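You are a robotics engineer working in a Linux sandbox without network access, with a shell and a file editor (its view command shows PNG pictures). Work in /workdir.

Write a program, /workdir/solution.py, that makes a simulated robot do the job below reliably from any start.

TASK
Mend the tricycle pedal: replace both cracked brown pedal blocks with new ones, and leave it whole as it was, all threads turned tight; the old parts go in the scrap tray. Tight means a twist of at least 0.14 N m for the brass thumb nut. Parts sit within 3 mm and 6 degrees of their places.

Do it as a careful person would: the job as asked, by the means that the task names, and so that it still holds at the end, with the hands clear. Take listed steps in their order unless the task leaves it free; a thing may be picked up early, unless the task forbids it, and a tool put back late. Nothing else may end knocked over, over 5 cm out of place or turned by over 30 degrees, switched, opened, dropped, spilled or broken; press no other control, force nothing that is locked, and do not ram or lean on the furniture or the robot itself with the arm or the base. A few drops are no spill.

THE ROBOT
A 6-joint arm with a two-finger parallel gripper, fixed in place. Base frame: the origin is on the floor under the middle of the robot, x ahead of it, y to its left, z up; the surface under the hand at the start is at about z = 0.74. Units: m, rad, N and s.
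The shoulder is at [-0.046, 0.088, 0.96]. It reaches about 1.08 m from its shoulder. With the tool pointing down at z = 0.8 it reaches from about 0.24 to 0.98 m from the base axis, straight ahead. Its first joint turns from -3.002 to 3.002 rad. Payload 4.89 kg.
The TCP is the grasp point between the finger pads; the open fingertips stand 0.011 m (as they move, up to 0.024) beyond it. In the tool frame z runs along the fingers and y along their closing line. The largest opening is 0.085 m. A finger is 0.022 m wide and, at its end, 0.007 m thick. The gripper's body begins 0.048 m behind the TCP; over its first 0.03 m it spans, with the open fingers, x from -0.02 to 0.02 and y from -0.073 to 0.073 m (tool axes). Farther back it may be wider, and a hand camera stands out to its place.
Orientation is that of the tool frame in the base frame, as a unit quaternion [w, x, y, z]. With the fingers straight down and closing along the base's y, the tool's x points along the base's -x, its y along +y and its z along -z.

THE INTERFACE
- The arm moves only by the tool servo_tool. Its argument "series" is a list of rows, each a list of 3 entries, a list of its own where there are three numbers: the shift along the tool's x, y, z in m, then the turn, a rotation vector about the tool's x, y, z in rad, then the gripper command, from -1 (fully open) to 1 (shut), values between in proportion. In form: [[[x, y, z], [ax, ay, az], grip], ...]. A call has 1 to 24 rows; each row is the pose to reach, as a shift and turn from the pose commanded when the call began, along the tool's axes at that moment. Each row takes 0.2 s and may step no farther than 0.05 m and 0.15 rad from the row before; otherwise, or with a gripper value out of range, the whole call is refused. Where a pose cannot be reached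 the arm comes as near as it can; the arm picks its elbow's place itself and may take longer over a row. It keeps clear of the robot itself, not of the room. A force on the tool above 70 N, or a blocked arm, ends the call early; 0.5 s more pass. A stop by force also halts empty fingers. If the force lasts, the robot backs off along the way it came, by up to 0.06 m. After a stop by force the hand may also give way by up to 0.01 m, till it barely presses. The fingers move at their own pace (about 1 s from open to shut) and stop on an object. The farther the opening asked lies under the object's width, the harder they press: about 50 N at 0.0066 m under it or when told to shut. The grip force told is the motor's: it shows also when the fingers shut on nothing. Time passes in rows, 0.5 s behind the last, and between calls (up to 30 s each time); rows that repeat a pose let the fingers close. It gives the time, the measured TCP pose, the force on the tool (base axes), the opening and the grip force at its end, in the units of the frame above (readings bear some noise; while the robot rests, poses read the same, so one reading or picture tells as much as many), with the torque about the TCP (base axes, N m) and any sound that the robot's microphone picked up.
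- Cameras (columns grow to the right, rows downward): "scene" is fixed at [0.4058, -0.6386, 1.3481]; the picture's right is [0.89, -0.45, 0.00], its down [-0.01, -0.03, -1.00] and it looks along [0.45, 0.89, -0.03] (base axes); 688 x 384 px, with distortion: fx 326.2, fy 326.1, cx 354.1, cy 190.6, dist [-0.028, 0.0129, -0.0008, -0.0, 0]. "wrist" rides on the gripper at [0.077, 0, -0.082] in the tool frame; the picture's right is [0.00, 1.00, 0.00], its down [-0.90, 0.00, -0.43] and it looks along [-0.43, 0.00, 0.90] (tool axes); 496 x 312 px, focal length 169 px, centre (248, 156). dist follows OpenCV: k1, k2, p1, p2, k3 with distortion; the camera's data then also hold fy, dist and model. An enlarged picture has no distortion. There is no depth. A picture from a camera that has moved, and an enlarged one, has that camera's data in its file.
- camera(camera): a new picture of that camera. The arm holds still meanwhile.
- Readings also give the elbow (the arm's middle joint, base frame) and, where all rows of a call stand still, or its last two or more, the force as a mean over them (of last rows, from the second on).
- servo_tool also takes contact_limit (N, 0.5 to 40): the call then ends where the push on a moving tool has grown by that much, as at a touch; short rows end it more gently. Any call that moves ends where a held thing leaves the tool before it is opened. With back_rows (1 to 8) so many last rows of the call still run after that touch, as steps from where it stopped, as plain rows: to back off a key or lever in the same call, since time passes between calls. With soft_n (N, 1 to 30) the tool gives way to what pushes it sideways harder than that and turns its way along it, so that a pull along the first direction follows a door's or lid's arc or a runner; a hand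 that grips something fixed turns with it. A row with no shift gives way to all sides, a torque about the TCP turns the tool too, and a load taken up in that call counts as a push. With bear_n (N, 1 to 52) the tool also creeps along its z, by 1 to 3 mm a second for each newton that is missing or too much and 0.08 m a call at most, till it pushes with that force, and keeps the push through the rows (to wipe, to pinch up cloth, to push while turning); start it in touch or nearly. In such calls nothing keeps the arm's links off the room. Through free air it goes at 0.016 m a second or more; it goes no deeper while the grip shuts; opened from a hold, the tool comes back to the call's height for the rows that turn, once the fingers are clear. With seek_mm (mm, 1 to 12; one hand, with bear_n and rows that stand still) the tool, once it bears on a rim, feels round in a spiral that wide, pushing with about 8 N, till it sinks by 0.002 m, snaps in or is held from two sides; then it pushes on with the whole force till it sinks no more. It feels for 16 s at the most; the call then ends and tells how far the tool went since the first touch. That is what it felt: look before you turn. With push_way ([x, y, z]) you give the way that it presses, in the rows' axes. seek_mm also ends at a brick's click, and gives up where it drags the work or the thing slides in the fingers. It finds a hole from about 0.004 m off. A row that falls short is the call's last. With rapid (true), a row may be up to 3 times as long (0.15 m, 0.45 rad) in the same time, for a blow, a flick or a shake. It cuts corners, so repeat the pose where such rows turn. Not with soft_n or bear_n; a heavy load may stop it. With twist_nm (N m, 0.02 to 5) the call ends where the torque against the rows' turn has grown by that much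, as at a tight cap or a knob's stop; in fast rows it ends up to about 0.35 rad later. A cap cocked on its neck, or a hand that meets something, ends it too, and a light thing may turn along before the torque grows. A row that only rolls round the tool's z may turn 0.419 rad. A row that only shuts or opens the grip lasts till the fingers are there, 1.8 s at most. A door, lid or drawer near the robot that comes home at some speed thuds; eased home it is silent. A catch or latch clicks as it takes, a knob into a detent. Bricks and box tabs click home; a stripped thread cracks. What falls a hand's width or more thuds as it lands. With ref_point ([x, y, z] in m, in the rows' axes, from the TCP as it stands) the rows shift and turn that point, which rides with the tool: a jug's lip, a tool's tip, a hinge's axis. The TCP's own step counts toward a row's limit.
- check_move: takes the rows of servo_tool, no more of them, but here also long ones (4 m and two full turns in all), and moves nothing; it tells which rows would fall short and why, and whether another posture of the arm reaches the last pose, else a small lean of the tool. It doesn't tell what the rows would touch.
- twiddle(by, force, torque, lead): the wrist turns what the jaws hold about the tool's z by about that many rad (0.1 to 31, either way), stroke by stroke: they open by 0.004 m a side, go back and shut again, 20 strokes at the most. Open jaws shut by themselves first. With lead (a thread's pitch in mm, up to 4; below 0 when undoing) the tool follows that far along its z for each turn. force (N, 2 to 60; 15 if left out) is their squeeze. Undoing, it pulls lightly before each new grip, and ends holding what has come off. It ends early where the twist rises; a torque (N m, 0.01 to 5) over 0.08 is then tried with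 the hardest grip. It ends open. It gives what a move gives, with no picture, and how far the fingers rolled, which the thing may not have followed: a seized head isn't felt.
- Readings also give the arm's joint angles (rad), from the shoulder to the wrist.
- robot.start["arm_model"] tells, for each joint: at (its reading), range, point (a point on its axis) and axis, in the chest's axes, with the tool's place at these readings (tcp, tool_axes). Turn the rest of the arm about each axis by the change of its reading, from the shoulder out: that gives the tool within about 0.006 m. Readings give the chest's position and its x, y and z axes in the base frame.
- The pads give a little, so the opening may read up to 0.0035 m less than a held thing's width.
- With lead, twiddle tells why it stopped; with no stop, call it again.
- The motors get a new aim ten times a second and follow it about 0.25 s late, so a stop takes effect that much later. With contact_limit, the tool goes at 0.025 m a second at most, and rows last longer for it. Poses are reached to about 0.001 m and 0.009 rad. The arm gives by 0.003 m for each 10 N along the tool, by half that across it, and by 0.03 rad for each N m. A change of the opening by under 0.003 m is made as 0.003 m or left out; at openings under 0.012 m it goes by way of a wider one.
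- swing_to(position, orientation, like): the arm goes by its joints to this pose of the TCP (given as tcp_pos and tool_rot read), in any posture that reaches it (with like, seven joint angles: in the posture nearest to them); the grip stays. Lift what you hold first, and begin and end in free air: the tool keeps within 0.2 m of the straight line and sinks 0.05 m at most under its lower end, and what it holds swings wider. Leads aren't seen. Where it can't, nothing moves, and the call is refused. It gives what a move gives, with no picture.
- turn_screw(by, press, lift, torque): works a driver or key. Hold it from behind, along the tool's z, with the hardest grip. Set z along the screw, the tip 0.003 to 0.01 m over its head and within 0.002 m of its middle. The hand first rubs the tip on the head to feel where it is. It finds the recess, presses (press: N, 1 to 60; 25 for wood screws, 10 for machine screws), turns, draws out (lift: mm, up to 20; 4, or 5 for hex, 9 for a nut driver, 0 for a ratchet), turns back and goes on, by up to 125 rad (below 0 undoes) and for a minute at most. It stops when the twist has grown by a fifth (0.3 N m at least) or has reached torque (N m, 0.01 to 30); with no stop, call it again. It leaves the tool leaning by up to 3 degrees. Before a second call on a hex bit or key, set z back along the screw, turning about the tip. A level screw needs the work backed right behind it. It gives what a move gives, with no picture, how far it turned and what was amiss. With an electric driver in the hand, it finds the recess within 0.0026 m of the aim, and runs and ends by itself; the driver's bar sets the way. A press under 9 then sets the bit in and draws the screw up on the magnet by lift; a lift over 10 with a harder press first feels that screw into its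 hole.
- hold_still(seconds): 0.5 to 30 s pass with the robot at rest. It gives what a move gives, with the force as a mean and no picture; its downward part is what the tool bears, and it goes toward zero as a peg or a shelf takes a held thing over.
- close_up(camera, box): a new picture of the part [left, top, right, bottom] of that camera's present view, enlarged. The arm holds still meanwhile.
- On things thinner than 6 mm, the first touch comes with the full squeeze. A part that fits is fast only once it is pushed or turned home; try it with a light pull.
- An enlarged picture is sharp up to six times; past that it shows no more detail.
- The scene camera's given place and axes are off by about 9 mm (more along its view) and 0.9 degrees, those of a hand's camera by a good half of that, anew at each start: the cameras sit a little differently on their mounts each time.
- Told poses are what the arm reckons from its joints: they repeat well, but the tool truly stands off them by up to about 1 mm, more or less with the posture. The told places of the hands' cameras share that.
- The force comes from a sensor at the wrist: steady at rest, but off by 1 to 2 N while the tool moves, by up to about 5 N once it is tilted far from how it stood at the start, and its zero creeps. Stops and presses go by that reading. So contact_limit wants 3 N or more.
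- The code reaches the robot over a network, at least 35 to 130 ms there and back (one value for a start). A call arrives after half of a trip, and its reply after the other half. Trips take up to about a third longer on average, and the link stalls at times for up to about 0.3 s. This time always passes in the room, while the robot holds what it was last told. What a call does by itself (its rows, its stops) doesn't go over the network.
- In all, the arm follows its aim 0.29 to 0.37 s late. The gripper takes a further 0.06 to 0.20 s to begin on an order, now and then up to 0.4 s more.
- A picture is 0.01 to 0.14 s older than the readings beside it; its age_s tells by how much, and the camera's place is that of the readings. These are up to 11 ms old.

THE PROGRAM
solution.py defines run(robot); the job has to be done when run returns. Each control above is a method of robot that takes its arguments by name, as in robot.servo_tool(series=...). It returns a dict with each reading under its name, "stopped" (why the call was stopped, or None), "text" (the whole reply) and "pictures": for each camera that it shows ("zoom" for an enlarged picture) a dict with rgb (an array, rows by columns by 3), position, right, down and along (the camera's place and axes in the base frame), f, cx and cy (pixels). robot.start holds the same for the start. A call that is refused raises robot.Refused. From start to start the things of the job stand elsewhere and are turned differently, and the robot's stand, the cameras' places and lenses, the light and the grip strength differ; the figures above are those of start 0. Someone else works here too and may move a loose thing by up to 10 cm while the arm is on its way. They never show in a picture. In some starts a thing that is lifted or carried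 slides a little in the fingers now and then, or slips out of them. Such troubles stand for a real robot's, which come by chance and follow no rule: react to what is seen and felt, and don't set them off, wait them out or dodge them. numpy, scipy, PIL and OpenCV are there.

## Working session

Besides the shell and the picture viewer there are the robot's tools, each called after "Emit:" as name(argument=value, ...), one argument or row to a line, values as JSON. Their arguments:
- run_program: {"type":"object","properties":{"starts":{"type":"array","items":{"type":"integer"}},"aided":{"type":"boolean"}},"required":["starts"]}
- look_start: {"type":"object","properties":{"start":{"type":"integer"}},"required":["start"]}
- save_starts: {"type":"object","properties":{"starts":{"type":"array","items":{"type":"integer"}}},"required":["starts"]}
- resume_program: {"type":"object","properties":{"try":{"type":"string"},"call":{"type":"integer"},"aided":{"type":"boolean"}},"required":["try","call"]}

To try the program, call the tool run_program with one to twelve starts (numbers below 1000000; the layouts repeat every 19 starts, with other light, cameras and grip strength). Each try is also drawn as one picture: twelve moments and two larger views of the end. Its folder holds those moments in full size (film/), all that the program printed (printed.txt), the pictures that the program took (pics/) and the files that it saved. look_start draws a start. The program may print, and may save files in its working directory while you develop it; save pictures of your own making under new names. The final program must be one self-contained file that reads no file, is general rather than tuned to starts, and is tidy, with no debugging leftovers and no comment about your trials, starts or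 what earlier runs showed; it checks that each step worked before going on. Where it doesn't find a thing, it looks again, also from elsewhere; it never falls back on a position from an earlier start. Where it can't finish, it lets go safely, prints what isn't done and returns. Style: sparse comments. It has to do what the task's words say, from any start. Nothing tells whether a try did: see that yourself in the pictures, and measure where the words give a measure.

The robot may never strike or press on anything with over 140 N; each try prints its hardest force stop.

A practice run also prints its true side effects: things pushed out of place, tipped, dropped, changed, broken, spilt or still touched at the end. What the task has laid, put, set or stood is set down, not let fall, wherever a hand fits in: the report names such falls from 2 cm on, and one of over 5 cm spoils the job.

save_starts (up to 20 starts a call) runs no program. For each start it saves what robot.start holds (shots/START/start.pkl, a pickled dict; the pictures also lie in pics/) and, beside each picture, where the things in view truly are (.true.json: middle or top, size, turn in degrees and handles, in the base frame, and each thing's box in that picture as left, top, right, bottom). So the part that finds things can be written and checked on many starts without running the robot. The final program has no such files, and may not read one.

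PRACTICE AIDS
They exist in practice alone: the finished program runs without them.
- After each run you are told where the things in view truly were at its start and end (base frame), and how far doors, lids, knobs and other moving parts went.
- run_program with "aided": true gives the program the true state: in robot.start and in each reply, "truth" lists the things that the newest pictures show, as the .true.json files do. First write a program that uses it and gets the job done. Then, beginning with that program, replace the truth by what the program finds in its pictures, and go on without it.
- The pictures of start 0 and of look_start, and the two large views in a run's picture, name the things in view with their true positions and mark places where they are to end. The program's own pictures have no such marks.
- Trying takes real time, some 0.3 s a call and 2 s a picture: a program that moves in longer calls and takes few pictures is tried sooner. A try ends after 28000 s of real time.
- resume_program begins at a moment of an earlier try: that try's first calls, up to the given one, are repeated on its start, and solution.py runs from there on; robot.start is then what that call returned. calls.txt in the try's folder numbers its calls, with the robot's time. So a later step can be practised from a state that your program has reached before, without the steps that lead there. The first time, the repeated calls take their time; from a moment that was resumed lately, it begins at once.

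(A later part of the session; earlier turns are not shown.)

```bash
cd /workdir; cat src/c_view.py src/d_arm.py
```

```text
# ---------------------------------------------------------------- pictures

def disc(radius):
    return cv2.getStructuringElement(cv2.MORPH_ELLIPSE, (2 * int(round(radius)) + 1,) * 2)


def blobs(mask, join=1, least=4):
    """The mask's patches, largest first, with gaps of up to twice `join` pixels closed."""
    closed = cv2.morphologyEx(mask.astype(np.uint8), cv2.MORPH_CLOSE, disc(join))
    count, labels, stats, _ = cv2.connectedComponentsWithStats(closed)
    order = sorted(range(1, count), key=lambda k: -stats[k, 4])
    return [labels == k for k in order[:12] if stats[k, 4] >= least]


def pixels_of(mask):
    return np.argwhere(mask)[:, ::-1].astype(float)


def enclosing(points, z):
    """The smallest level rectangle round the points: its pose (x along the longer side) and half sides."""
    middle, sides, angle = cv2.minAreaRect((points[:, :2] / MM).astype(np.float32))
    turn = np.radians(angle) + (np.pi / 2 if sides[0] < sides[1] else 0)
    return pose((*np.multiply(middle, MM), z), rot(Z * turn)), np.sort(sides)[::-1] * MM / 2


class View:
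    """One picture. Its camera stands at the told pose times the mount's measured error."""

    def __init__(self, picture, mount=np.eye(4), screens=()):
        left, _, right = np.linalg.svd(np.column_stack([picture[k] for k in ("right", "down", "along")]))
        self.told = pose(picture["position"], left @ right)
        self.eye = self.told @ mount
        self.f = picture["f"]
        self.middle = np.array([picture["cx"], picture["cy"]]) - 0.5
        self.rgb = cv2.GaussianBlur(np.asarray(picture["rgb"], np.float32), (0, 0), 0.8)
        self.size = np.array(self.rgb.shape[1::-1])
        self.screens = list(screens)
        red, green, blue = np.log(self.rgb + 6).transpose(2, 0, 1)
        self.tint = np.dstack([red - green, green - blue])
        self.light = (red + green + blue) / 3

    def project(self, points):
        local = apply(inv(self.eye), points)
        return self.middle + self.f * local[..., :2] / np.maximum(local[..., 2:], 0.01)

    def on_level(self, pixels, z):
        flat = (np.asarray(pixels, float) - self.middle) / self.f
        rays = np.concatenate([flat, np.ones_like(flat[..., :1])], axis=-1) @ self.eye[:3, :3].T
        return self.eye[:3, 3] + rays * (z - self.eye[2, 3]) / np.minimum(rays[..., 2:], -0.05)

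    def floor(self, z):
        """Where each pixel's ray meets a level."""
        return self.on_level(np.dstack(np.meshgrid(*map(np.arange, self.size))), z)

    def inside(self, pixels, margin=2):
        return np.all((pixels >= margin) & (pixels <= self.size - 1 - margin), axis=-1)

    def pixels_per_metre(self, point):
        return self.f / max(apply(inv(self.eye), point)[2], 0.01)

    def sample(self, pixels, image=None):
        grid = pixels.astype(np.float32)
        return cv2.remap(self.rgb if image is None else image, grid[..., 0], grid[..., 1],
                         cv2.INTER_LINEAR, borderMode=cv2.BORDER_REPLICATE)

    def mask(self, things, grow=0):
        out = np.zeros(self.rgb.shape[:2], np.uint8)
        for shape, T in things:
            for corners in shape.pieces:
                pixels = np.clip(self.project(apply(T, corners)), -4000, 4000)
                cv2.fillConvexPoly(out, cv2.convexHull((pixels * 8).round().astype(np.int32)), 1, shift=3)
        return cv2.dilate(out, disc(grow)) > 0

    def brightness(self, radius):
        """The light against that of the surroundings, on a log scale."""
        levels = np.clip(self.light * 45, 0, 255).astype(np.uint8)
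        return self.light - cv2.medianBlur(levels, 2 * int(np.clip(radius, 2, 100)) + 1) / 45

    def edges(self, shape, T, screens=()):
        """The shape's edge points in sight: places, pixels, normals in the picture and weights."""
        eye = apply(inv(T), self.eye[:3, 3])
        sight = eye - shape.points
        first, second = (shape.first * sight).sum(1) > 0, (shape.second * sight).sum(1) > 0
        keep = np.flatnonzero((first != second) | (shape.sharp & first))
        keep = keep[~shape.hides(shape.points[keep], eye)]
        keep = keep[self.inside(self.project(apply(T, shape.points[keep])))]
        for other, place in [*self.screens, *screens]:
            back = inv(place)
            keep = keep[~other.hides(apply(back @ T, shape.points[keep]), apply(back, self.eye[:3, 3]))]
        points = apply(T, shape.points[keep])
        pixels = self.project(points)
        step = self.project(points + 1e-4 * shape.along[keep] @ T[:3, :3].T) - pixels
        length = np.linalg.norm(step, axis=1) + 1e-12
        across = step[:, ::-1] * (1, -1) / length[:, None]
        foreshortening = length / max(np.percentile(length, 80), 1e-12) if len(keep) else length
        return points, pixels, across, shape.share[keep] * np.minimum(foreshortening, 1)

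    def contrast(self, pixels, across, offsets):
        """The colour step across the edge, at offsets (pixels) along its normal."""
        spots = pixels[:, None] + across[:, None] * offsets[None, :, None]
        step = self.sample(spots + across[:, None]) - self.sample(spots - across[:, None])
        return np.linalg.norm(step, axis=2)

    def measure(self, shape, T, reach, screens=()):
        """How far (m) the picture's edges lie from the shape's, and how a shift changes that."""
        points, pixels, across, weight = self.edges(shape, T, screens)
        if len(points) < 4:
            return np.zeros((0, 3)), np.zeros(0), np.zeros((0, 3)), np.zeros(0)
        scale = self.pixels_per_metre(points.mean(0))
        span = max(1.5, reach * scale)
        offsets = np.arange(-np.ceil(span) - 1, np.ceil(span) + 1.1, 0.5)
        step = self.contrast(pixels, across, offsets)
        peak = np.zeros_like(step, bool)
        peak[:, 1:-1] = (step[:, 1:-1] >= step[:, :-2]) & (step[:, 1:-1] > step[:, 2:])
        merit = peak * step / (step + 25) * np.exp(-0.5 * (offsets / span) ** 2)
        row, best = np.arange(len(step)), np.clip(merit.argmax(1), 1, len(offsets) - 2)
        low, mid, high = (step[row, best + k] for k in (-1, 0, 1))
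        miss = offsets[best] + 0.25 * np.clip((high - low) / np.maximum(2 * mid - low - high, 1e-6), -1, 1)
        weight = weight * peak[row, best] * mid ** 2 / (mid ** 2 + 15 ** 2)
        slope = np.stack([((self.project(points + 1e-4 * axis) - pixels) * across).sum(1) for axis in (X, Y, Z)], 1)
        return points, miss / scale, slope / (1e-4 * scale), weight

    def support(self, shape, T, screens=()):
        """The share of the shape's edges that the picture shows where they belong."""
        points, pixels, across, weight = self.edges(shape, T, screens)
        if len(points) < 8:
            return 0.0
        offsets = np.arange(-4, 4.1, 0.5)
        step = self.contrast(pixels, across, offsets)
        near = np.abs(offsets) <= np.clip(0.5 * MM * self.pixels_per_metre(points.mean(0)), 1, 2)
        here = step[:, near].max(1)
        found = here ** 2 / (here ** 2 + 12 ** 2) * np.clip(here / (step.max(1) + 1e-6), 0, 1) ** 2
        return float(found @ weight / weight.sum())

    def align(self, shape, T, reach, screens=()):
        """Slides the shape's outline over the picture; gives the best pose at that height and its merit."""
        points, pixels, across, weight = self.edges(shape, T, screens)
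        if len(points) < 8:
            return T, 0.0
        middle = points.mean(0)
        span = reach * self.pixels_per_metre(middle)
        stride = max(1.0, span / 14)
        soft = cv2.GaussianBlur(self.rgb, (0, 0), stride * 0.7)
        line = np.arange(-span, span + 0.01, stride)
        slides = np.stack(np.meshgrid(line, line), -1).reshape(-1, 2)
        few = slice(None, None, max(1, len(points) // 250))
        spots, side = pixels[few, None] + slides, across[few, None] * stride
        step = np.linalg.norm(self.sample(spots + side, soft) - self.sample(spots - side, soft), axis=2)
        merit = weight[few] @ (step / (step + 20)) / weight[few].sum()
        target = self.on_level(self.project(middle) + slides[merit.argmax()], middle[2])
        return shifted(T, target - middle), float(merit.max())


FLAT = np.eye(6)[[0, 1, 5]]
LEVEL = np.eye(6)[[0, 1, 2, 5]]
FREE = np.eye(6)


def robust_step(jacobian, miss, weight, noise, stiffness):
    step = np.zeros(jacobian.shape[1])
    for _ in range(4):
        w = weight / (1 + ((miss - jacobian @ step) / noise) ** 2) ** 2
        step = np.linalg.solve(jacobian.T @ (jacobian * w[:, None]) + np.diag(stiffness), jacobian.T @ (w * miss))
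    return step


def twist_rows(points, slope, origin):
    return np.c_[slope, np.cross(points - origin, slope)]


def fit(views, shape, T, freedom=FLAT, reach=2 * MM, screens=(), rounds=7):
    """Refines a pose along the rows of freedom (shift and turn, base axes) till the edges agree."""
    stiffness = freedom ** 2 @ np.r_[[0.05] * 3, [2e-5] * 3]
    for span in np.geomspace(reach, 0.5 * MM, rounds):
        points, miss, slope, weight = map(np.concatenate, zip(*(v.measure(shape, T, span, screens) for v in views)))
        if len(miss) < 8:
            break
        jacobian = twist_rows(points, slope, T[:3, 3]) @ freedom.T
        T = nudged(T, robust_step(jacobian, miss, weight, 0.7 * span, stiffness) @ freedom)
    return T


def calibrate(views, shape, T, mount, reach=3 * MM):
    """Finds the camera's mounting error together with the pose of a shape seen from many sides."""
    stiffness = np.r_[[0.01] * 3, 1e-5, [0.01] * 3, [1e-5] * 3]
    for span in np.geomspace(reach, 0.5 * MM, 10):
        jacobians, misses, weights = [], [], []
        for view in views:
            view.eye = view.told @ mount
            points, miss, slope, weight = view.measure(shape, T, span)
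            own = twist_rows(apply(inv(view.eye), points), slope @ view.eye[:3, :3], 0)
            jacobians.append(np.c_[twist_rows(points, slope, T[:3, 3]) @ LEVEL.T, -own])
            misses.append(miss)
            weights.append(weight)
        step = robust_step(np.vstack(jacobians), np.concatenate(misses), np.concatenate(weights), 0.7 * span, stiffness)
        T, mount = nudged(T, step[:4] @ LEVEL), mount @ pose(step[4:7], rot(step[7:]))
    for view in views:
        view.eye = view.told @ mount
    return T, mount


# ---------------------------------------------------------------- the arm

class Setback(Exception):
    """A step went wrong in a way that another try may mend."""


class Slipped(Setback):
    """The part has left the fingers."""


class Stuck(Exception):
    """The job can't go on."""


WIDEST = 85 * MM
TIP = 23.8 * MM  # the fingertips beyond the TCP, at the openings used here
PALM = box((-20, 20), (-73, 73), (-78, -48))
BEHIND_PALM = [box((-42, 42), (-62, 62), (-110, -78)), box((-60, 45), (-45, 45), (-300, -110)),
               box((42, 105), (-25, 25), (-115, -70))]


def fingers(opening):
    half = opening / MM / 2
    sections = [(11, 7.5, -14, TIP / MM), (11, 16, -14, 10), (16, 30, -48, -14)]
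    return [box((-x, x), (s * half, s * (half + y)), (z0, z1)) for x, y, z0, z1 in sections for s in (-1, 1)]


@functools.lru_cache(None)
def hand_shape(opening):
    return Shape(fingers(opening) + [PALM], spacing=20 * MM)


@functools.lru_cache(None)
def hand_skin(opening):
    """Points all over the hand, the camera and the wrist, in the tool's frame."""
    points = []
    for corners in fingers(opening) + [PALM] + BEHIND_PALM:
        low, high = corners.min(0), corners.max(0)
        spacing = 7 * MM if high[2] > -0.075 else 14 * MM
        grid = np.array(list(itertools.product(*(np.linspace(a, b, int((b - a) / spacing) + 2)
                                                 for a, b in zip(low, high)))))
        points.append(grid[(np.isclose(grid, low) | np.isclose(grid, high)).any(1)])
    return np.vstack(points)


def line(start, goal, stride=10 * MM):
    """Poses along the straight way from one pose to another, both included."""
    step = np.r_[goal[:3, 3] - start[:3, 3], rotvec(goal[:3, :3] @ start[:3, :3].T)]
    n = int(np.ceil(max(np.linalg.norm(step[:3]) / stride, np.linalg.norm(step[3:]) / 0.06, 1) - 1e-6))
    return np.array([nudged(start, step * k / n) for k in range(n + 1)])


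class Arm:
    """The robot's readings, its reach and its plain moves."""

    def __init__(self, robot):
        self.robot = robot
        self.opening = WIDEST
        self.squeezing = False
        self.note(robot.start)
        self.lens = inv(self.T) @ View(robot.start["pictures"]["wrist"]).told
        model = robot.start["arm_model"]
        points, across = np.array(model["point"]), np.array(model["axis"][1])
        self.hub = np.add(robot.start["chest position"], [*points[0, :2], points[1, 2]])
        self.offset = (points[5] - points[0]) @ across
        self.upper, self.fore = (np.linalg.norm(np.cross(points[b] - points[a], across)) for a, b in ((1, 3), (3, 4)))
        self.hand = (model["tcp"] - points[5]) @ self.T[:3, 2]
        self.link = np.linalg.norm(model["tcp"] - self.hand * self.T[:3, 2] - points[5])

    def note(self, reply):
        w, x, y, z = reply["tool_rot"]
        self.T = pose(reply["tcp_pos"], Rotation.from_quat([x, y, z, w]).as_matrix())
        self.force, self.torque = np.array(reply["wrist_force"]), np.array(reply["ft_torque"])
        self.width, self.roll = reply["grip_width"], reply["joint angles"][-1]
        self.stopped = reply["stopped"]
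        if self.squeezing and (self.width < 8 * MM or reply["grip_force"] < 3):
            self.squeezing = False
            raise Slipped("nothing between the fingers")

    def posture(self, T):
        """For tool poses: the angles (base, wrist pitch, wrist bend, roll), the lowest
        point of the wrist's joints, and whether the arm gets there with some reserve."""
        x, z = T[..., :3, 0], T[..., :3, 2]
        wrist = T[..., :3, 3] - self.hand * z - self.hub
        radius = np.maximum(np.hypot(wrist[..., 0], wrist[..., 1]), self.offset)
        base = np.arctan2(wrist[..., 1], wrist[..., 0]) - np.arcsin(self.offset / radius)
        ahead = np.stack([np.cos(base), np.sin(base), 0 * base], -1)
        across = np.cross(Z, ahead)
        back = np.cross(across, z)
        back /= np.linalg.norm(back, axis=-1, keepdims=True)
        knuckle = wrist + self.link * back
        reach = np.hypot((knuckle * ahead).sum(-1), knuckle[..., 2])
        elbow = np.arccos(np.clip((reach ** 2 - self.upper ** 2 - self.fore ** 2) / (2 * self.upper * self.fore), -1, 1))
        pitch = np.arctan2(back[..., 2], -(back * ahead).sum(-1))
        bend = np.arccos(np.clip((z * across).sum(-1), -1, 1))
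        roll = np.arctan2((np.cross(back, x) * z).sum(-1), (back * x).sum(-1))
        lowest = self.hub[2] + np.minimum(wrist[..., 2], knuckle[..., 2]) - 0.065
        fine = ((elbow > 0.33) & (elbow < 2.5) & (np.abs(base) < 2.9) & (pitch < 0.8) & (np.abs(roll) < 2.96)
                & (np.abs(bend - np.pi / 2) < 1.15))
        return np.stack([base, pitch, bend, roll], -1), lowest, fine

    def reaches(self, T):
        return bool(np.all(self.posture(T)[2]))

    def sweep(self, start, goal):
        """Poses on a straight way, turned as the joints would turn them, so that none passes its limit."""
        first, last = self.posture(start)[0], self.posture(goal)[0]
        shift = goal[:3, 3] - start[:3, 3]
        n = int(max(np.linalg.norm(shift) / (8 * MM), np.abs(last - first).sum() / 0.06)) + 2
        poses = []
        for share in np.linspace(0, 1, n):
            base, pitch, bend, roll = first + share * (last - first)
            R = rot(Z * base) @ rot(Y * pitch) @ rot(X * (np.pi / 2 - bend)) @ facing(0) @ rot(Z * roll)
            poses.append(pose(start[:3, 3] + share * shift, R))
        return np.array(poses)

    def rolled(self, T, roll):
        """The pose turned about the tool's z till the last joint stands at the given angle."""
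        return T @ pose(R=rot(Z * (roll - self.posture(T)[0][3])))

    def servo(self, rows, **options):
        """Rows are a shift and a turn in the tool's axes."""
        command = float(1 - 2 * self.opening / WIDEST)
        series = [[[float(a) for a in row[:3]], [float(a) for a in row[3:]], command] for row in rows]
        self.note(self.robot.servo_tool(series=series, **options))

    def run_through(self, poses, **options):
        """One row for each pose; False if something stopped the arm."""
        for first in range(0, len(poses), 16):
            steps = inv(self.T) @ np.array(poses[first:first + 16])
            self.servo([np.r_[T[:3, 3], rotvec(T[:3, :3])] for T in steps], **options)
            if self.stopped:
                return False
        return True

    def follow(self, poses):
        """Goes along closely spaced poses through free air."""
        rows, last = [], poses[0]
        for T, then in zip(poses[1:-1], poses[2:]):
            step = inv(last) @ then
            if np.linalg.norm(step[:3, 3]) > 0.035 or np.linalg.norm(rotvec(step[:3, :3])) > 0.115:
                rows.append(T)
                last = T
        if not self.run_through(rows + [poses[-1]]):
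            raise Setback(f"the arm was stopped: {self.stopped}")

    def slide(self, goal):
        self.follow(line(self.T, goal))

    def settle(self, goal):
        for _ in range(3):
            error = inv(self.T) @ goal
            if np.linalg.norm(error[:3, 3]) < 0.2 * MM and np.linalg.norm(rotvec(error[:3, :3])) < 0.004:
                return
            self.slide(goal)

    def feel(self, goal, stride, limit=4.0):
        """Goes straight toward the goal, a stride a row; True if it met something on the way."""
        return not self.run_through(line(self.T, goal, stride)[1:], contact_limit=limit)

    def twist(self, angle, sink=0.0, **options):
        n = int(np.ceil(abs(angle) / 0.4))
        self.servo([np.r_[Z * sink, Z * angle] * k / n for k in range(1, n + 1)], **options)

    def spread(self, opening):
        self.squeezing = False
        if abs(opening - self.opening) > 0.5 * MM:
            self.opening = min(opening, WIDEST)
            self.servo([np.zeros(6)])

    def squeeze(self, width, by=4 * MM):
        """Shuts the fingers on a thing of that width, and checks that they hold it."""
        self.spread(width - by)
        for _ in range(3):
            if self.width < width + 1 * MM:
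                break
            self.rest()
        self.squeezing = True
        self.rest()
        if not -3.6 * MM < self.width - width < 2 * MM:
            raise Setback("the fingers sit badly on the part")

    def rest(self):
        self.note(self.robot.hold_still(seconds=0.5))
```

```bash
cd /workdir; cat src/e_bench.py dev/wrap.py dev/build.sh dev/ed.py dev/lib.py dev/show.py
```

```text
# ---------------------------------------------------------------- the bench

class Part:
    """A part sits on the pedal at a post (its offset along the plate), or lies at T, or is lost."""

    def __init__(self, kind, post=None):
        self.kind, self.post = kind, post
        self.T = self.last_seen = None


class Relief:
    """The heights of everything round the pedal, on a grid."""
    CELL, CELLS = 2 * MM, 800

    def __init__(self, middle, ground, things, spread):
        self.corner = middle[:2] - self.CELL * self.CELLS / 2
        heights = np.full((self.CELLS, self.CELLS), ground, np.float32)
        pieces = [apply(T, corners) for shape, T in things for corners in shape.pieces]
        for points in sorted(pieces, key=lambda points: points[:, 2].max()):
            outline = cv2.convexHull(((points[:, :2] - self.corner) / self.CELL * 8).round().astype(np.int32))
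            cv2.fillConvexPoly(heights, outline, max(float(points[:, 2].max()), ground), shift=3)
        self.heights = cv2.dilate(heights, disc(spread / self.CELL))

    def under(self, points):
        cells = np.clip(((points[..., :2] - self.corner) / self.CELL).round().astype(int), 0, self.CELLS - 1)
        return self.heights[cells[..., 1], cells[..., 0]]

    def gaps(self, poses, points):
        """For each pose, how high the lowest of the points that ride with it stands over the relief."""
        placed = points @ poses[:, :3, :3].transpose(0, 2, 1) + poses[:, None, :3, 3]
        return (placed[..., 2] - self.under(placed)).min(axis=1)


class Bench:
    """What is known of the things on the table."""

    def __init__(self):
        self.stand = self.tray = self.board = None
        self.board_half = self.board_shape = self.backdrop = None
        self.parts = []
        self.clutter = np.zeros((0, 3))

    @property
    def level(self):
        return self.stand[2, 3]

    def set_board(self, T, half):
        """The hand keeps off a slope behind the board, where the leaflet leans."""
        self.board, self.board_half = T, half
        x, y = half / MM
        self.board_shape = Shape([prism(oblong(2 * x, 2 * y), -BOARD_THICKNESS / MM, 0)], spacing=0.1)
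        self.backdrop = Shape([box((-x - 50, x + 50), (y + 10 + 12 * k, y + 400), (0, 24 * (k + 1)))
                               for k in range(12)], spacing=0.1)

    def on_board(self, points, margin=0.0):
        return np.all(np.abs(apply(inv(self.board), points)[..., :2]) <= self.board_half - margin, axis=-1)

    def in_range(self, points):
        """Where a loose part may have got to: on the board, or on the table before and beside it."""
        x, y, _ = np.moveaxis(apply(inv(self.board), points), -1, 0)
        return (np.abs(x) < self.board_half[0] + 0.2) & (y > -self.board_half[1] - 0.25) & (y < self.board_half[1] + 0.012)

    def in_tray(self, point, margin=0.0):
        return bool(np.all(np.abs(apply(inv(self.tray), point)[:2]) < TRAY_HALF - margin))

    def levels(self, point, doubt):
        """The heights on which a thing near the point may lie."""
        found = []
        if not self.on_board(point, doubt):
            found.append(self.level - BOARD_THICKNESS)
        if self.on_board(point, -doubt):
            found.append(self.level)
        if np.all(np.abs(apply(inv(self.stand), point)[:2]) < STAND_HALF + doubt):
            found.append(self.level + STAND_FOOT)
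        if self.tray is not None and self.in_tray(point, -doubt):
            found.append(self.level + TRAY_FLOOR)
        return found

    def seat(self, kind, post):
        return self.stand @ pose((post, 0, kind.seat))

    def pedal(self):
        return pedal_shape(tuple((part.kind, part.post) for part in self.parts if part.post is not None))

    def loose(self, but=None):
        return [(part.kind.shape, part.T) for part in self.parts if part.T is not None and part is not but]

    def things(self, but=None):
        things = [(self.pedal(), self.stand)] + self.loose(but)
        return things if self.tray is None else things + [(TRAY_WALLS, self.tray)]

    def relief(self, spread, but=None, least=-BOARD_THICKNESS):
        things = self.things(but)
        if self.board is not None:
            things += [(self.board_shape, self.board), (self.backdrop, self.board)]
        return Relief(self.stand[:3, 3], self.level + least, things, spread)

    def free_spots(self, radius, near, but=None):
        """Places on the bare board with that much room round them, the nearest first."""
        grid = np.stack(np.meshgrid(*(np.arange(-half, half, 0.015) for half in self.board_half), [0]), -1)
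        spots = apply(self.board, grid.reshape(-1, 3))
        spots = spots[self.on_board(spots, radius) & (self.relief(radius, but).under(spots) < self.level + MM)]
        return sorted(spots, key=lambda spot: apart(spot, near))

    def is_clear(self, shape, T):
        """Whether a part at T, and the fingers round it, would be on the board and off its clutter."""
        outline = apply(T, shape.points[::4])
        if not self.on_board(outline, 12 * MM).all():
            return False
        reach = np.linalg.norm(outline[:, None, :2] - self.clutter[:, :2], axis=2)
        return reach.min(initial=1) > 16 * MM


def taut(heights):
    """The lowest arch that passes over all the heights."""
    index = np.arange(len(heights))
    hull = ConvexHull(np.r_[np.c_[index, heights], [[0, -9], [index[-1], -9]]])
    top = np.sort(hull.vertices[hull.vertices < len(heights)])
    return np.interp(index, top, heights[top])


def backed_off(tool, by):
    return tool @ pose(-Z * by)


class Pilot:
    """Takes the hand, and the part in it, safely over the bench."""
    CLEARANCE, CRUISE = 15 * MM, 55 * MM
    SIGHT = unit(np.array([-0.4, 0, 1]))  # from the camera, past the fingertips

    def __init__(self, arm, bench):
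        self.arm, self.bench = arm, bench
        self.held = self.grip = None  # the part in the hand, and its pose in the tool's frame

    def outward(self, point):
        return bearing(point - self.arm.hub)

    def airway(self):
        return self.bench.relief(10 * MM, self.held, self.CRUISE)

    def body(self):
        skin = hand_skin(round(max(self.arm.opening, self.arm.width), 3))
        return skin if self.held is None else np.vstack([skin, apply(self.grip, self.held.kind.shape.points[::5])])

    def route(self, start, goal, airway):
        """Three legs (up, over and down), or None where the arm can't follow them."""
        poses = self.arm.sweep(start, goal)
        poses[:, 2, 3] = taut(poses[:, 2, 3] + np.maximum(self.CLEARANCE - airway.gaps(poses, self.body()), 0))
        if not self.arm.reaches(poses[1:]):
            return None
        over = np.concatenate([poses[:1]] + [line(a, b)[1:] for a, b in zip(poses, poses[1:])])
        return [line(start, poses[0]), over, line(poses[-1], goal)]

    def plan(self, goal):
        start, airway = self.arm.T, self.airway()
        legs = self.route(start, goal, airway)
        for T in (start, goal):
            if legs is None:
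                via = shifted(T, 0.12 * unit((self.arm.hub - T[:3, 3]) * (1, 1, 0)))
                first, second = self.route(start, via, airway), self.route(via, goal, airway)
                legs = first + second if first and second else None
        return legs

    def travel(self, goal):
        legs = self.plan(goal)
        if legs is None:
            raise Setback("no way for the arm")
        for leg in legs:
            if len(leg) > 2 or np.abs(leg[-1] - leg[0]).max() > 1.5 * MM:
                self.arm.follow(leg)
        if np.linalg.norm(self.arm.T[:3, 3] - goal[:3, 3]) > 6 * MM:
            raise Setback("the arm fell short")

    def vantage(self, target, distance, heading, lean=0.0):
        R = facing(heading, lean)
        return pose(target - R @ (self.arm.lens[:3, 3] + distance * self.SIGHT), R)

    def visit(self, target, distance, heading):
        """Brings the camera to where it sees the target from about that far and that side."""
        airway, (pedal, stand) = self.airway(), self.bench.things()[0]
        options = itertools.product((0, 0.04, 0.08), (0, 0.3, 0.6), np.arange(-6, 7) * 0.5)
        for further, lean, turn in sorted(options, key=lambda o: 12 * o[0] + o[1] + abs(o[2])):
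            T = self.vantage(target, distance + further, heading + turn, lean)
            if not self.arm.reaches(T) or airway.gaps(T[None], self.body())[0] < 0:
                continue
            near, eye = apply(inv(stand), [target, apply(T, self.arm.lens[:3, 3])])
            hidden = apart(target, stand[:3, 3]) > 0.015 and pedal.hides(near[None], eye)[0]
            if not hidden and self.plan(T):
                self.travel(T)
                return heading + turn
        raise Setback("no place to look from")

    def hover(self, tool, relief, opening):
        """The pose from which to go straight in to the tool pose, or None if that way isn't free."""
        rise = max(self.bench.level + self.CRUISE + self.CLEARANCE - apply(tool, Z * TIP)[2], 45 * MM)
        start = backed_off(tool, rise)
        if not self.arm.reaches(np.array([start, tool])):
            return None
        if min(self.arm.posture(tool)[1] - self.bench.level - 0.03,
               relief.gaps(line(start, tool), hand_skin(round(opening, 3))).min()) < 0.5 * MM:
            return None
        return start


# ======== DEV WRAPPER ========
import io, sys, pickle, time, traceback
np.set_printoptions(precision=4, suppress=True, linewidth=170)
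LOG = []; STATE = dict(truth={}, t=0.0, n=0, call=0)
class Proxy:
    def __init__(s, robot):
        s._r = robot; s.start = robot.start; s.Refused = robot.Refused
    def __getattr__(s, name):
        def call(**kw):
            r = getattr(s._r, name)(**kw)
            STATE['call'] += 1
            STATE['t'] = r.get('time_s', STATE['t'])
            if 'pictures' in r and r['pictures']: STATE['things'] = r.get('truth'); STATE['pic'] = list(r['pictures'].values())[0]
            if (r.get('stopped') and 'as was asked' not in r['stopped']) or r.get('heard'):
                say('  .', name, 'stopped:', str(r.get('stopped'))[:200], 'heard:', r.get('heard'), np.array(r['tcp_pos']), np.array(r['wrist_force']), r['grip_width'])
            return r
        return call
def say(*a): print(f"[{STATE['call']:4d} {STATE['t']:6.1f}]", *a)
NAMES = {'new block': 'new white', 'old block': 'cracked', 'end plate': 'red end', 'thumb nut': 'thumb nut', 'spindle bush': 'bush', 'dust cap': 'dust cap'}
def vs_truth(kind, T):
    if T is None: return None
    mid = apply(T, kind.shape.middle)
    L = [t for t in STATE.get('things') or [] if NAMES[kind.name] in t['name'] and 'centre' in t]
    txt = f"at {mid.round(4)} tilt {np.degrees(angle_between(T[:3,2],Z)):.1f}"
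    if not L: return txt
    t = min(L, key=lambda t: np.linalg.norm(mid - t['centre']))
    return txt + f" err {((mid - t['centre']) / MM).round(1)} true tilt {t['tilt']}"
def trace(cls, name, after=None, before=None):
    f = getattr(cls, name)
    def g(self, *a, **k):
        if before: before(self, *a)
        r = f(self, *a, **k)
        if after: after(self, r, *a)
        return r
    setattr(cls, name, g)
def keep(self, view, *a):
    p = STATE['pic']
    ok, png = cv2.imencode('.png', np.asarray(p['rgb'])[:, :, ::-1])
    LOG.append(dict(call=STATE['call'], who=[f.name for f in traceback.extract_stack()[-7:-2] if f.name != 'g'], pic={k: v for k, v in p.items() if k != 'rgb'}, png=png, T=self.arm.T, width=self.arm.width, mount=self.mount, wood=self.wood,
        truth=STATE.get('things'), stand=self.bench.stand, tray=self.bench.tray, board=(self.bench.board, self.bench.board_half),
        parts=[(q.kind.name, q.post, q.T) for q in self.bench.parts], held=None if self.pilot.held is None else self.bench.parts.index(self.pilot.held), grip=self.pilot.grip))
trace(Scout, 'snap', keep)
def stand_txt(b):
    L = [t for t in STATE.get('things') or [] if 'stand' in t['name']]
    return f"{b.stand[:3,3]} yaw {np.degrees(bearing(b.stand[:3,0])):.2f} " + (f"true {L[0]['centre']} {L[0]['yaw']}" if L else '')
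trace(Scout, 'find_pedal', lambda s, r: say('pedal', stand_txt(s.bench), 'wood', s.wood))
trace(Scout, 'calibrate', lambda s, r: say('calib', stand_txt(s.bench), 'mount', (s.mount[:3, 3] / MM).round(1), np.degrees(rotvec(s.mount[:3, :3])).round(2)))
trace(Scout, 'remeasure_pedal', lambda s, r: say('REMEASURED', stand_txt(s.bench)))
trace(Scout, 'survey', lambda s, r: say('board', s.bench.board[:3, 3], s.bench.board_half, 'tray', s.bench.tray[:3, 3], np.degrees(bearing(s.bench.tray[:3, 0])).round(1)))
trace(Scout, 'identify', lambda s, r, part, point: say('identify', part.kind.name, point.round(3), r, vs_truth(part.kind, part.T), np.round(STATE.get('shows', 0), 2)))
trace(Scout, 'shows', lambda s, r, *a: STATE.update(shows=r))
trace(Scout, 'refine', lambda s, r, part: say('refine', part.kind.name, r, vs_truth(part.kind, part.T), round(STATE['shows'], 2)))
trace(Scout, 'note_clutter', lambda s, r, *a: len(s.bench.clutter) != STATE.get('cl', 0) and (say('clutter', len(s.bench.clutter), s.bench.clutter[-1]), STATE.update(cl=len(s.bench.clutter))))
def load_txt(s, r):
    d = r[0] @ inv(s.pilot.grip); k = s.pilot.held.kind; m = apply(s.pilot.grip, k.shape.middle)
    say('load', k.name, 'shift', ((apply(d, m) - m) / MM).round(1), 'turn', np.degrees(rotvec(d[:3, :3])[1]).round(1), 'sup', round(r[1], 2), '| assumed', vs_truth(k, s.arm.T @ s.pilot.grip))
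trace(Scout, 'sight_load', load_txt)
for n in ('lay_aside', 'discard', 'refit', 'restage'):
    trace(Fitter, n, before=lambda s, part, *a, n=n: say('==', n, part.kind.name))
trace(Fitter, 'twist_felt', lambda s, r: STATE.setdefault('tw', []).append(round(r, 3)))
trace(Fitter, 'tighten', lambda s, r: say('tighten', r, STATE.pop('tw', None), s.arm.T[2, 3]))
trace(Fitter, 'lower_onto', lambda s, r, kind, post, aim, d: say('lowered', kind.name, ((s.arm.T - aim)[:3, 3] / MM).round(1), s.arm.force))
_run = run
def run(robot):
    t0 = time.process_time()
    OUT, BUF = sys.stdout, io.StringIO(); sys.stdout = BUF
    try:
        _run(Proxy(robot))
    except Exception:
        print(traceback.format_exc()[-900:])
    say('cpu', round(time.process_time() - t0), 'pictures', len(LOG))
    sys.stdout = OUT; open('trace.txt', 'w').write(BUF.getvalue())
    print('\n'.join(l[:170] for l in BUF.getvalue().split('\n') if l and (l[0] != '[' or 'cpu' in l))[-700:])
    pickle.dump(LOG, open('log.pkl', 'wb'))
#!/bin/bash
cd /workdir; cat src/*.py > solution.py
[ "$1" = final ] || cat dev/wrap.py $1 >> solution.py
python -m pyflakes solution.py 2>/dev/null; python -c "import ast;ast.parse(open('solution.py').read())"; wc -l solution.py
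B='/workdir/src/b_parts.py'; A='/workdir/src/a_geom.py'; C='/workdir/src/c_view.py'; D='/workdir/src/d_arm.py'; E_='/workdir/src/e_bench.py'; F='/workdir/src/f_scout.py'; J='/workdir/src/g_job.py'; W='/workdir/dev/wrap.py'
def sub(f,a,b,n=1):
    s=open(f).read(); assert a in s,(f,a); open(f,'w').write(s.replace(a,b) if n==0 else s.replace(a,b,n))
def between(f,a,b,new):
    s=open(f).read(); i=s.index(a); j=s.index(b,i+1) if b else len(s); open(f,'w').write(s[:i]+new+s[j:])
import glob, pickle, json, sys
import numpy as np
np.set_printoptions(precision=4,suppress=True,linewidth=170)
def load(*names):
    g={}
    src=''.join(open(f).read() for f in sorted(glob.glob('/workdir/src/*.py')) if not names or f.split('/')[-1][0] in names)
    exec(compile(src,'sol','exec'),g); return g
def draw(view,items,scale=2,screens=()):
    import cv2
    im=cv2.resize(view.rgb[:,:,::-1].clip(0,255).astype(np.uint8),None,fx=scale,fy=scale,interpolation=cv2.INTER_CUBIC)
    for k,(sh,T) in enumerate(items):
        _,px,_,_=view.edges(sh,T,screens)
        for p in px: cv2.circle(im,tuple(((p+0.5)*scale*8-4).astype(int).tolist()),5,[(255,255,0),(255,0,255),(0,255,0)][k%3],-1,cv2.LINE_AA,3)
    return im
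def grid(ims,w,out='/workdir/dev/m.png'):
    import cv2
    H=max(i.shape[0] for i in ims); W=max(i.shape[1] for i in ims); L=[]
    for i in ims:
        c=np.zeros((H,W,3),np.uint8); c[:i.shape[0],:i.shape[1]]=i; L.append(c)
    while len(L)%w: L.append(np.zeros_like(L[0]))
    cv2.imwrite(out,np.vstack([np.hstack(L[i:i+w]) for i in range(0,len(L),w)]))
def picfile(p):
    import cv2
    d=json.load(open(p[:-4]+'.json')); d['rgb']=cv2.imread(p)[:,:,::-1].copy(); return d
def readlog(run,G):
    import cv2
    f=glob.glob(f'/workdir/runs/{run}*/log.pkl')[0]
    L=pickle.load(open(f,'rb'))
    kinds={G[k].name:G[k] for k in ('NEW','OLD','PLATE','NUT','BUSH','CAP')}
    for l in L:
        l['pic']['rgb']=cv2.imdecode(l['png'],1)[:,:,::-1].copy()
        b=G['Bench'](); b.stand=l['stand']; b.tray=l['tray']
        if l['board'][0] is not None: b.set_board(*l['board'])
        for n,post,T in l['parts']:
            p=G['Part'](kinds[n],post); p.T=T; b.parts.append(p)
        l['bench']=b
    return L
def view_of(l,G,mount=None):
    return G['View'](l['pic'],l['mount'] if mount is None else mount,[(G['hand_shape'](round(l['width'],3)),l['T'])])
def scout_of(l,G):
    class O: pass
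    s=G['Scout'].__new__(G['Scout']); s.bench=l['bench']; s.wood=l['wood']; s.mount=l['mount']
    s.arm=O(); s.arm.T=l['T']; s.arm.width=l['width']; s.pilot=O(); s.pilot.grip=l['grip']; s.pilot.held=None if l['held'] is None else l['bench'].parts[l['held']]
    return s
def label(im,t):
    import cv2
    cv2.putText(im,t,(3,14),0,0.45,(0,255,255),1); return im
# show.py run cols scale sel...   (sel: index, a:b, or function name)
from lib import *
G=load(); globals().update(G)
L=readlog(sys.argv[1],G); idx=[]
for s in sys.argv[4:]:
    if s.lstrip('-').isdigit(): idx.append(int(s)%len(L))
    elif s[0]=='c' and s[1].isdigit():
        a,b=map(int,s[1:].split(':')); idx+=[i for i,l in enumerate(L) if a<=l['call']<=b]
    elif ':' in s: idx+=list(range(len(L)))[slice(*[int(x) if x else None for x in s.split(':')])]
    else: idx+=[i for i,l in enumerate(L) if l['who'][-1]==s]
ims=[]
for i in idx:
    l=L[i]; v=view_of(l,G); b=l['bench']
    items=[] if b.stand is None else [(b.pedal(),b.stand)]+b.loose()+([(TRAY,b.tray)] if b.tray is not None else [])+scout_of(l,G).load()
    ims.append(label(draw(v,items,float(sys.argv[3])),f"{i} c{l['call']} {l['who'][-1]}"))
grid(ims,int(sys.argv[2]))
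```

```bash
cd /workdir; cat src/f_scout.py
```

```text
# ---------------------------------------------------------------- looking

WOOD_OVER_GREY = np.array([0.17, 0.27])


def wooden(view, wood):
    off = view.tint - wood
    return (np.abs(off[..., 0]) < 0.14) & (off[..., 1] > -0.13) & (off[..., 1] < 0.2)


def stand_hints(view, level):
    """Where green patches of the stand's size lie amid wood, each with that wood's tint."""
    greyish = (np.abs(view.tint - (0.02, 0.06)) < (0.1, 0.14)).all(-1) & (view.light > 4.2)
    if greyish.sum() < 200:
        return []
    grey = np.median(view.tint[greyish], axis=0)
    warm, yellow = (view.tint - grey).transpose(2, 0, 1)
    green = (warm < -0.07) & (warm > -0.33) & (yellow > 0.02) & (view.light > 3.6)
    wood = wooden(view, grey + WOOD_OVER_GREY) & (view.light > 4.2)
    found = []
    for patch in blobs(green, 0.015 * view.f / (view.eye[2, 3] - level), 30):
        stand, half = enclosing(view.on_level(pixels_of(patch), level + STAND_FOOT), level)
        rim = np.vstack([loop(oblong(170, 130, 60), 0), loop(oblong(200, 160, 75), 0)])
        rim = view.project(apply(stand, rim))
        column, row = rim[view.inside(rim)].round().astype(int).T
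        amid = wood[row, column]
        if 0.035 < half[0] < 0.1 and 0.015 < half[1] < 0.08 and amid.sum() > 0.35 * len(rim):
            found.append((amid.sum(), stand, np.median(view.tint[row, column][amid], axis=0)))
    return [hint[1:] for hint in sorted(found, key=lambda hint: -hint[0])]


def best_fit(views, shape, guesses, reach, screens=(), freedom=FLAT):
    """Tries the guessed poses on the first picture; gives the best of them refined on all, and its support."""
    tried = sorted((views[0].align(shape, T, reach, screens) for T in guesses), key=lambda found: -found[1])
    fits = [fit(views, shape, T, freedom, 3 * MM, screens) for T, _ in tried[:4]]
    return max(((T, backing(views, shape, T, screens)) for T in fits), key=lambda found: found[1])


def backing(views, shape, T, screens=()):
    return float(np.mean([view.support(shape, T, screens) for view in views]))


def turned(T, angles):
    return [nudged(T, np.r_[0, 0, 0, Z * angle]) for angle in angles]


class Scout:
    """Finds things with the hand's camera and keeps the bench up to date."""
    SURE = 0.42

    def __init__(self, pilot):
        self.pilot, self.arm, self.bench = pilot, pilot.arm, pilot.bench
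        self.whole = View(self.arm.robot.start["pictures"]["wrist"])
        self.mount = np.eye(4)
        self.wood = None

    def snap(self, point=None, span=None):
        """A whole picture, or one enlarged to show `span` metres round the point."""
        if point is None:
            picture = self.arm.robot.camera(camera="wrist")["pictures"]["wrist"]
        else:
            frame = self.whole
            frame.eye = self.arm.T @ self.arm.lens @ self.mount
            size = frame.size * np.clip(span * frame.pixels_per_metre(point) / frame.size[1], 1 / 6, 1)
            corner = np.clip(frame.project(point) - size / 2, 0, frame.size - size)
            window = [int(round(a)) for a in (*corner, *(corner + size))]
            picture = self.arm.robot.close_up(camera="wrist", box=window)["pictures"]["zoom"]
        return View(picture, self.mount, [(hand_shape(round(self.arm.width, 3)), self.arm.T)])

    def load(self):
        held = self.pilot.held
        return [] if held is None else [(held.kind.shape, self.arm.T @ self.pilot.grip)]

    # the pedal

    def glide(self, goal):
        self.arm.follow(line(self.arm.T, shifted(self.arm.T, Z * max(goal[2, 3] - self.arm.T[2, 3], 0))))
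        self.arm.follow(self.arm.sweep(self.arm.T, goal))

    def find_pedal(self):
        """Scans from high up, turning to both sides, and looks closer at what resembles the stand."""
        bench, home = self.bench, self.pilot.outward(self.arm.T[:3, 3])
        level = TABLE + BOARD_THICKNESS if bench.stand is None else bench.level
        for radius, turn in itertools.product((0.55, 0.68), (0, 0.55, -0.55, 1.1, -1.1)):
            spot = self.arm.hub * (1, 1, 0) + radius * rot(Z * (home + turn))[:, 0] + Z * (level + 0.36)
            T = pose(spot, facing(home + turn))
            if not self.arm.reaches(T):
                continue
            self.glide(T)
            for stand, wood in stand_hints(self.snap(), level)[:2]:
                middle = stand[:3, 3] + Z * 0.06
                self.glide(self.pilot.vantage(middle, 0.36, self.pilot.outward(middle)))
                view = self.snap(middle, 0.24)
                guesses = turned(stand, np.arange(18 if bench.stand is None else 36) * np.pi / 18)
                stand, support = best_fit([view], bench.pedal(), guesses, 0.04, self.load(), LEVEL)
                if support > self.SURE:
                    stand[2, 3] = level
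                    bench.stand, self.wood = stand, wood
                    return
        raise Stuck("the pedal isn't in sight")

    def circle_pedal(self, stops):
        """Yields pictures of the pedal from the stops (turn, lean, distance) that the arm gets to."""
        for turn, lean, distance in stops:
            stand = self.bench.stand
            middle = apply(stand, Z * 0.1)
            outward = self.pilot.outward(middle)
            broadside = outward + wrap(bearing(stand[:3, 1]) - outward, np.pi)
            T = self.pilot.vantage(middle, distance, broadside + turn, lean)
            if self.arm.reaches(T) and self.pilot.plan(T):
                self.pilot.travel(T)
                yield self.snap(middle - Z * 0.02, 0.17)

    def calibrate(self):
        """Measures the camera's place on the hand, and the pedal's on the table, from several sides."""
        bench, shape = self.bench, self.bench.pedal()
        views, rows, places = [], [np.c_[np.zeros((3, 3)), 0.05 * np.eye(3)]], [np.zeros(3)]
        stops = [(0, 0, 0.32), (0, 0, 0.2), (0, 0.6, 0.2), (1.57, 0, 0.3), (1.57, 0, 0.19), (2.5, 0, 0.19),
                 (-1.57, 0, 0.19), (-1.57, 0.45, 0.2), (-1.57, 0, 0.3), (-2.5, 0, 0.19)]
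        for view in self.circle_pedal(stops):
            T, support = best_fit([view], shape, turned(bench.stand, (0, -0.07, 0.07)), 0.03, freedom=LEVEL)
            if support > self.SURE - 0.1:
                views.append(view)
                rows.append(np.c_[np.eye(3), -view.told[:3, :3]])
                places.append(T[:3, 3] - view.told[:3, :3] @ self.mount[:3, 3])
                both = np.linalg.lstsq(np.vstack(rows), np.concatenate(places), rcond=None)[0]
                bench.stand, self.mount = pose(both[:3], T[:3, :3]), pose(both[3:])
        if len(views) < 4:
            raise Setback("too few clear pictures of the pedal")
        bench.stand, self.mount = calibrate(views, shape, bench.stand, self.mount)
        if backing(views, shape, bench.stand) < self.SURE:
            raise Setback("the pictures of the pedal don't agree")

    def pedal_in_place(self):
        """Looks at the pedal from where the hand is. If it has moved, measures it anew and says False."""
        bench, shape = self.bench, self.bench.pedal()
        view = self.snap(apply(bench.stand, Z * 0.07), 0.17)
        T = fit([view], shape, bench.stand, FLAT, 2 * MM, self.load())
        drift = np.abs(apply(T, np.outer(POSTS, X)) - apply(bench.stand, np.outer(POSTS, X))).max()
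        if drift < 0.6 * MM and view.support(shape, T, self.load()) > self.SURE:
            return True
        self.remeasure_pedal()
        return False

    def remeasure_pedal(self):
        bench, shape = self.bench, self.bench.pedal()
        for _ in range(2):
            views = list(self.circle_pedal([(turn, 0, 0.21) for turn in (1.57, 0, -1.57)]))
            stand, support = best_fit(views, shape, turned(bench.stand, (0, -0.1, 0.1)), 0.02)
            if support > self.SURE:
                bench.stand = stand
                return
            self.find_pedal()
        raise Stuck("the pedal can't be measured")

    # the board and the tray

    def survey(self):
        bench, views, wood = self.bench, [], []
        outward = self.pilot.outward(bench.stand[:3, 3])
        broadside = outward + wrap(bearing(bench.stand[:3, 1]) - outward, np.pi)
        for along in (-0.12, 0.12):
            self.pilot.visit(apply(bench.stand, X * along) + 0.08 * rot(Z * broadside)[:, 0], 0.42, broadside)
            view = self.snap()
            floor = view.floor(bench.level)
            bare = wooden(view, self.wood) & (view.brightness(60) > -0.5) & ~view.mask(view.screens, 3)
            nearby = np.linalg.norm(floor - bench.stand[:3, 3], axis=2) < 0.15
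            patch = max(blobs(cv2.morphologyEx(bare.astype(np.uint8), cv2.MORPH_OPEN, disc(1))),
                        key=lambda patch: (patch & nearby).sum())
            self.wood = np.median(view.tint[patch], axis=0)
            views.append(view)
            wood.append(floor[patch])
        board, half = enclosing(np.vstack(wood), bench.level)
        bench.set_board(board if board[:3, 1] @ (board[:3, 3] - self.arm.hub) > 0 else board @ pose(R=rot(Z * np.pi)), half)
        self.find_tray(views)

    def lookouts(self, near):
        """Yields whole pictures of the bench: first round the given place, then farther off, then from other sides."""
        x, y = self.bench.board_half
        spots = apply(self.bench.board, [(a * x, b * y, 0) for a in (-0.9, 0, 0.9) for b in (0.3, -1.2)])
        spots = [np.r_[near[:2], self.bench.level]] + sorted(spots, key=lambda spot: apart(spot, near))
        for turn, spot in [(0, spots[0]), (1.6, spots[0])] + list(itertools.product((0, -1.6, 1.6), spots[1:])):
            try:
                self.pilot.visit(spot, 0.27, self.pilot.outward(spot) + turn)
            except Slipped:
                raise
            except Setback:
                continue
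            yield self.snap()

    def find_tray(self, views=()):
        bench = self.bench
        near, bench.tray = (bench.stand if bench.tray is None else bench.tray)[:3, 3], None
        for view in itertools.chain(views, self.lookouts(near)):
            floor = view.floor(bench.level)
            odd = np.where(bench.on_board(floor, 4 * MM), ~wooden(view, self.wood), np.abs(view.brightness(70)) > 0.25)
            odd &= bench.in_range(floor) & ~view.mask(view.screens + bench.things() + self.load(), 4)
            for patch in blobs(odd, 2, 200):
                tray, half = enclosing(view.on_level(pixels_of(patch), bench.level + 0.015), bench.level)
                if np.all(np.abs(half - TRAY_HALF) < 0.03):
                    self.pilot.visit(tray[:3, 3], 0.25, self.pilot.outward(tray[:3, 3]))
                    if self.see_tray(turned(tray, (0, np.pi / 2))):
                        return
        raise Stuck("the scrap tray isn't in sight")

    def see_tray(self, guesses):
        view = self.snap(guesses[0][:3, 3], 0.2)
        tray, support = best_fit([view], TRAY, guesses, 0.02, self.load() + self.bench.loose())
        if support > self.SURE:
            self.bench.tray = tray
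        return support > self.SURE

    # loose parts

    def coloured(self, view, colour, scale):
        warm, yellow = (view.tint - self.wood).transpose(2, 0, 1)
        bright = view.brightness(0.06 * scale)
        if colour == "white":
            on_wood = self.bench.on_board(view.floor(self.bench.level), 4 * MM)
            return (yellow < -0.12) & (warm < -0.04) & (warm > -0.26) & (bright > np.where(on_wood, -0.6, 0.2))
        if colour == "black":
            return (bright < -0.55) & (yellow < -0.12)
        if colour == "brown":
            return (bright < -0.5) & (yellow > -0.16) & (warm > -0.1) & (warm < 0.25)
        if colour == "red":
            return (warm > 0.2) & (yellow < 0.1)
        return (yellow > 0.22) | ((bright > 0.35) & (yellow > -0.12))

    def hints(self, view, part):
        """Places where the picture shows a patch of the part's colour and about its size."""
        bench, shape = self.bench, part.kind.shape
        floor = view.floor(bench.level)
        scale = view.pixels_per_metre(floor[len(floor) // 2, floor.shape[1] // 2])
        mask = self.coloured(view, part.kind.colour, scale) & bench.in_range(floor)
        mask &= ~view.mask(view.screens + bench.loose(part), 2 * MM * scale + 1)
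        known = view.mask([(bench.pedal(), bench.stand), (TRAY, bench.tray)], 3 * MM * scale + 1)
        sides = np.sort(np.ptp(shape.corners, axis=0))
        found = []
        for rank, region in enumerate((mask & ~known, mask & known)):
            for patch in blobs(region, 2 * MM * scale):
                point = view.on_level(pixels_of(patch).mean(0), bench.level + sides[0] / 2)
                share = patch.sum() / view.pixels_per_metre(point) ** 2 / (sides[1] * sides[2])
                if 0.12 < share < 3:
                    found.append((rank + abs(np.log(share)) / 3, point))
        return [point for _, point in sorted(found, key=lambda hint: hint[0])]

    def shows(self, views, part, T):
        """How well the pictures back the part at T: by its edges, and only if the colour is right."""
        shape, screens = part.kind.shape, self.bench.things(part)
        shares = []
        for view in views:
            inside = view.mask([(shape, T)]) & ~view.mask(view.screens)
            colour = self.coloured(view, part.kind.colour, view.pixels_per_metre(T[:3, 3]))
            shares.append((colour & inside).sum() / (inside.sum() + 1))
        return backing(views, shape, T, screens) * min(1.0, max(shares) / 0.25)

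    def identify(self, part, point):
        """Looks closely from two sides and works out how the part lies there, if it does."""
        kind, screens = part.kind, self.bench.things(part)
        heading = self.pilot.visit(point, 0.18, self.pilot.outward(point) + 0.6)
        views = [self.snap(point, 0.13)]
        point = min(self.hints(views[0], part) + [point + 0.04 * X], key=lambda hint: apart(hint, point))
        guesses = []
        for R, level in itertools.product(kind.rests, self.bench.levels(point, 0.02)):
            period = kind.period if abs(R[2, 2]) > 0.99 else np.pi if kind.shape is BLOCK_SHAPE else 2 * np.pi
            for yaw in np.arange(0, max(period, 0.1), np.pi / 16):
                T = kind.shape.resting(rot(Z * yaw) @ R, np.r_[point[:2], level])
                middle = apply(T, kind.shape.middle)
                guesses.append(shifted(T, views[0].on_level(views[0].project(point), middle[2]) - middle))
        tried = sorted((views[0].align(kind.shape, T, 0.02, screens) for T in guesses), key=lambda found: -found[1])
        poses = [fit(views, kind.shape, T, FLAT, 3 * MM, screens) for T, _ in tried[:10]]
        best = max(poses, key=lambda T: self.shows(views, part, T))
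        if self.shows(views, part, best) < self.SURE - 0.12:
            return False
        point = apply(best, kind.shape.middle)
        self.pilot.visit(point, 0.18, heading - 1.3)
        views.append(self.snap(point, 0.11))
        best = max((fit(views, kind.shape, T, FLAT, 4 * MM, screens) for T in poses),
                   key=lambda T: self.shows(views, part, T))
        askew = fit(views, kind.shape, best, FREE, 4 * MM, screens, 12)
        if self.shows(views, part, askew) > self.shows(views, part, best) + 0.08:
            best = askew
        if self.shows(views, part, best) < self.SURE:
            return False
        part.T = best
        return True

    def search(self, part):
        part.T, tried = None, []
        near = self.bench.stand[:3, 3] if part.last_seen is None else part.last_seen
        for view in self.lookouts(near):
            for point in self.hints(view, part)[:3]:
                if sum(apart(point, old) < 0.02 for old in tried) < 2:
                    tried.append(point)
                    if self.identify(part, point):
                        return
        raise Stuck(f"the {part.kind.name} isn't in sight")

    def refine(self, part):
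        """Measures a loose part from where the hand is; False if it isn't where it was."""
        shape, screens = part.kind.shape, self.bench.things(part)
        middle = apply(part.T, shape.middle)
        view = self.snap(middle, 0.03 + np.ptp(shape.corners, axis=0).max())
        slid = view.align(shape, part.T, 8 * MM, screens)[0]
        best = max((fit([view], shape, T, FLAT, 2 * MM, screens) for T in (part.T, slid)),
                   key=lambda T: view.support(shape, T, screens))
        if self.shows([view], part, best) < self.SURE:
            part.T, part.last_seen = None, middle
            return False
        part.T = best
        return True

    def note_clutter(self, spot):
        """Notes whatever unknown thing the board bears round the spot."""
        view = self.snap(spot, 0.12)
        scale, floor = view.pixels_per_metre(spot), view.floor(spot[2])
        odd = (np.abs(view.tint - self.wood) > (0.18, 0.22)).any(-1) | (np.abs(view.brightness(8 * MM * scale)) > 0.3)
        odd &= self.bench.on_board(floor, 4 * MM) & (np.linalg.norm(floor - spot, axis=2) < 0.065)
        odd &= ~view.mask(view.screens + self.load() + self.bench.things(), 5 * MM * scale)
        for patch in blobs(odd, MM * scale, 10 * (MM * scale) ** 2):
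            self.bench.clutter = np.vstack([self.bench.clutter, floor[patch][::20]])

    def sight_load(self):
        """The held part's pose in the tool's frame as the camera sees it, and the support for that."""
        (shape, T), = self.load()
        view = self.snap(apply(T, shape.middle), 0.03 + np.ptp(shape.corners, axis=0).max())
        x, y, z = self.arm.T[:3, :3].T
        freedom = np.array([[*x, 0, 0, 0], [*z, 0, 0, 0], [0, 0, 0, *y]])
        T = fit([view], shape, T, freedom, 3 * MM, rounds=10)
        return inv(self.arm.T) @ T, view.support(shape, T)
```

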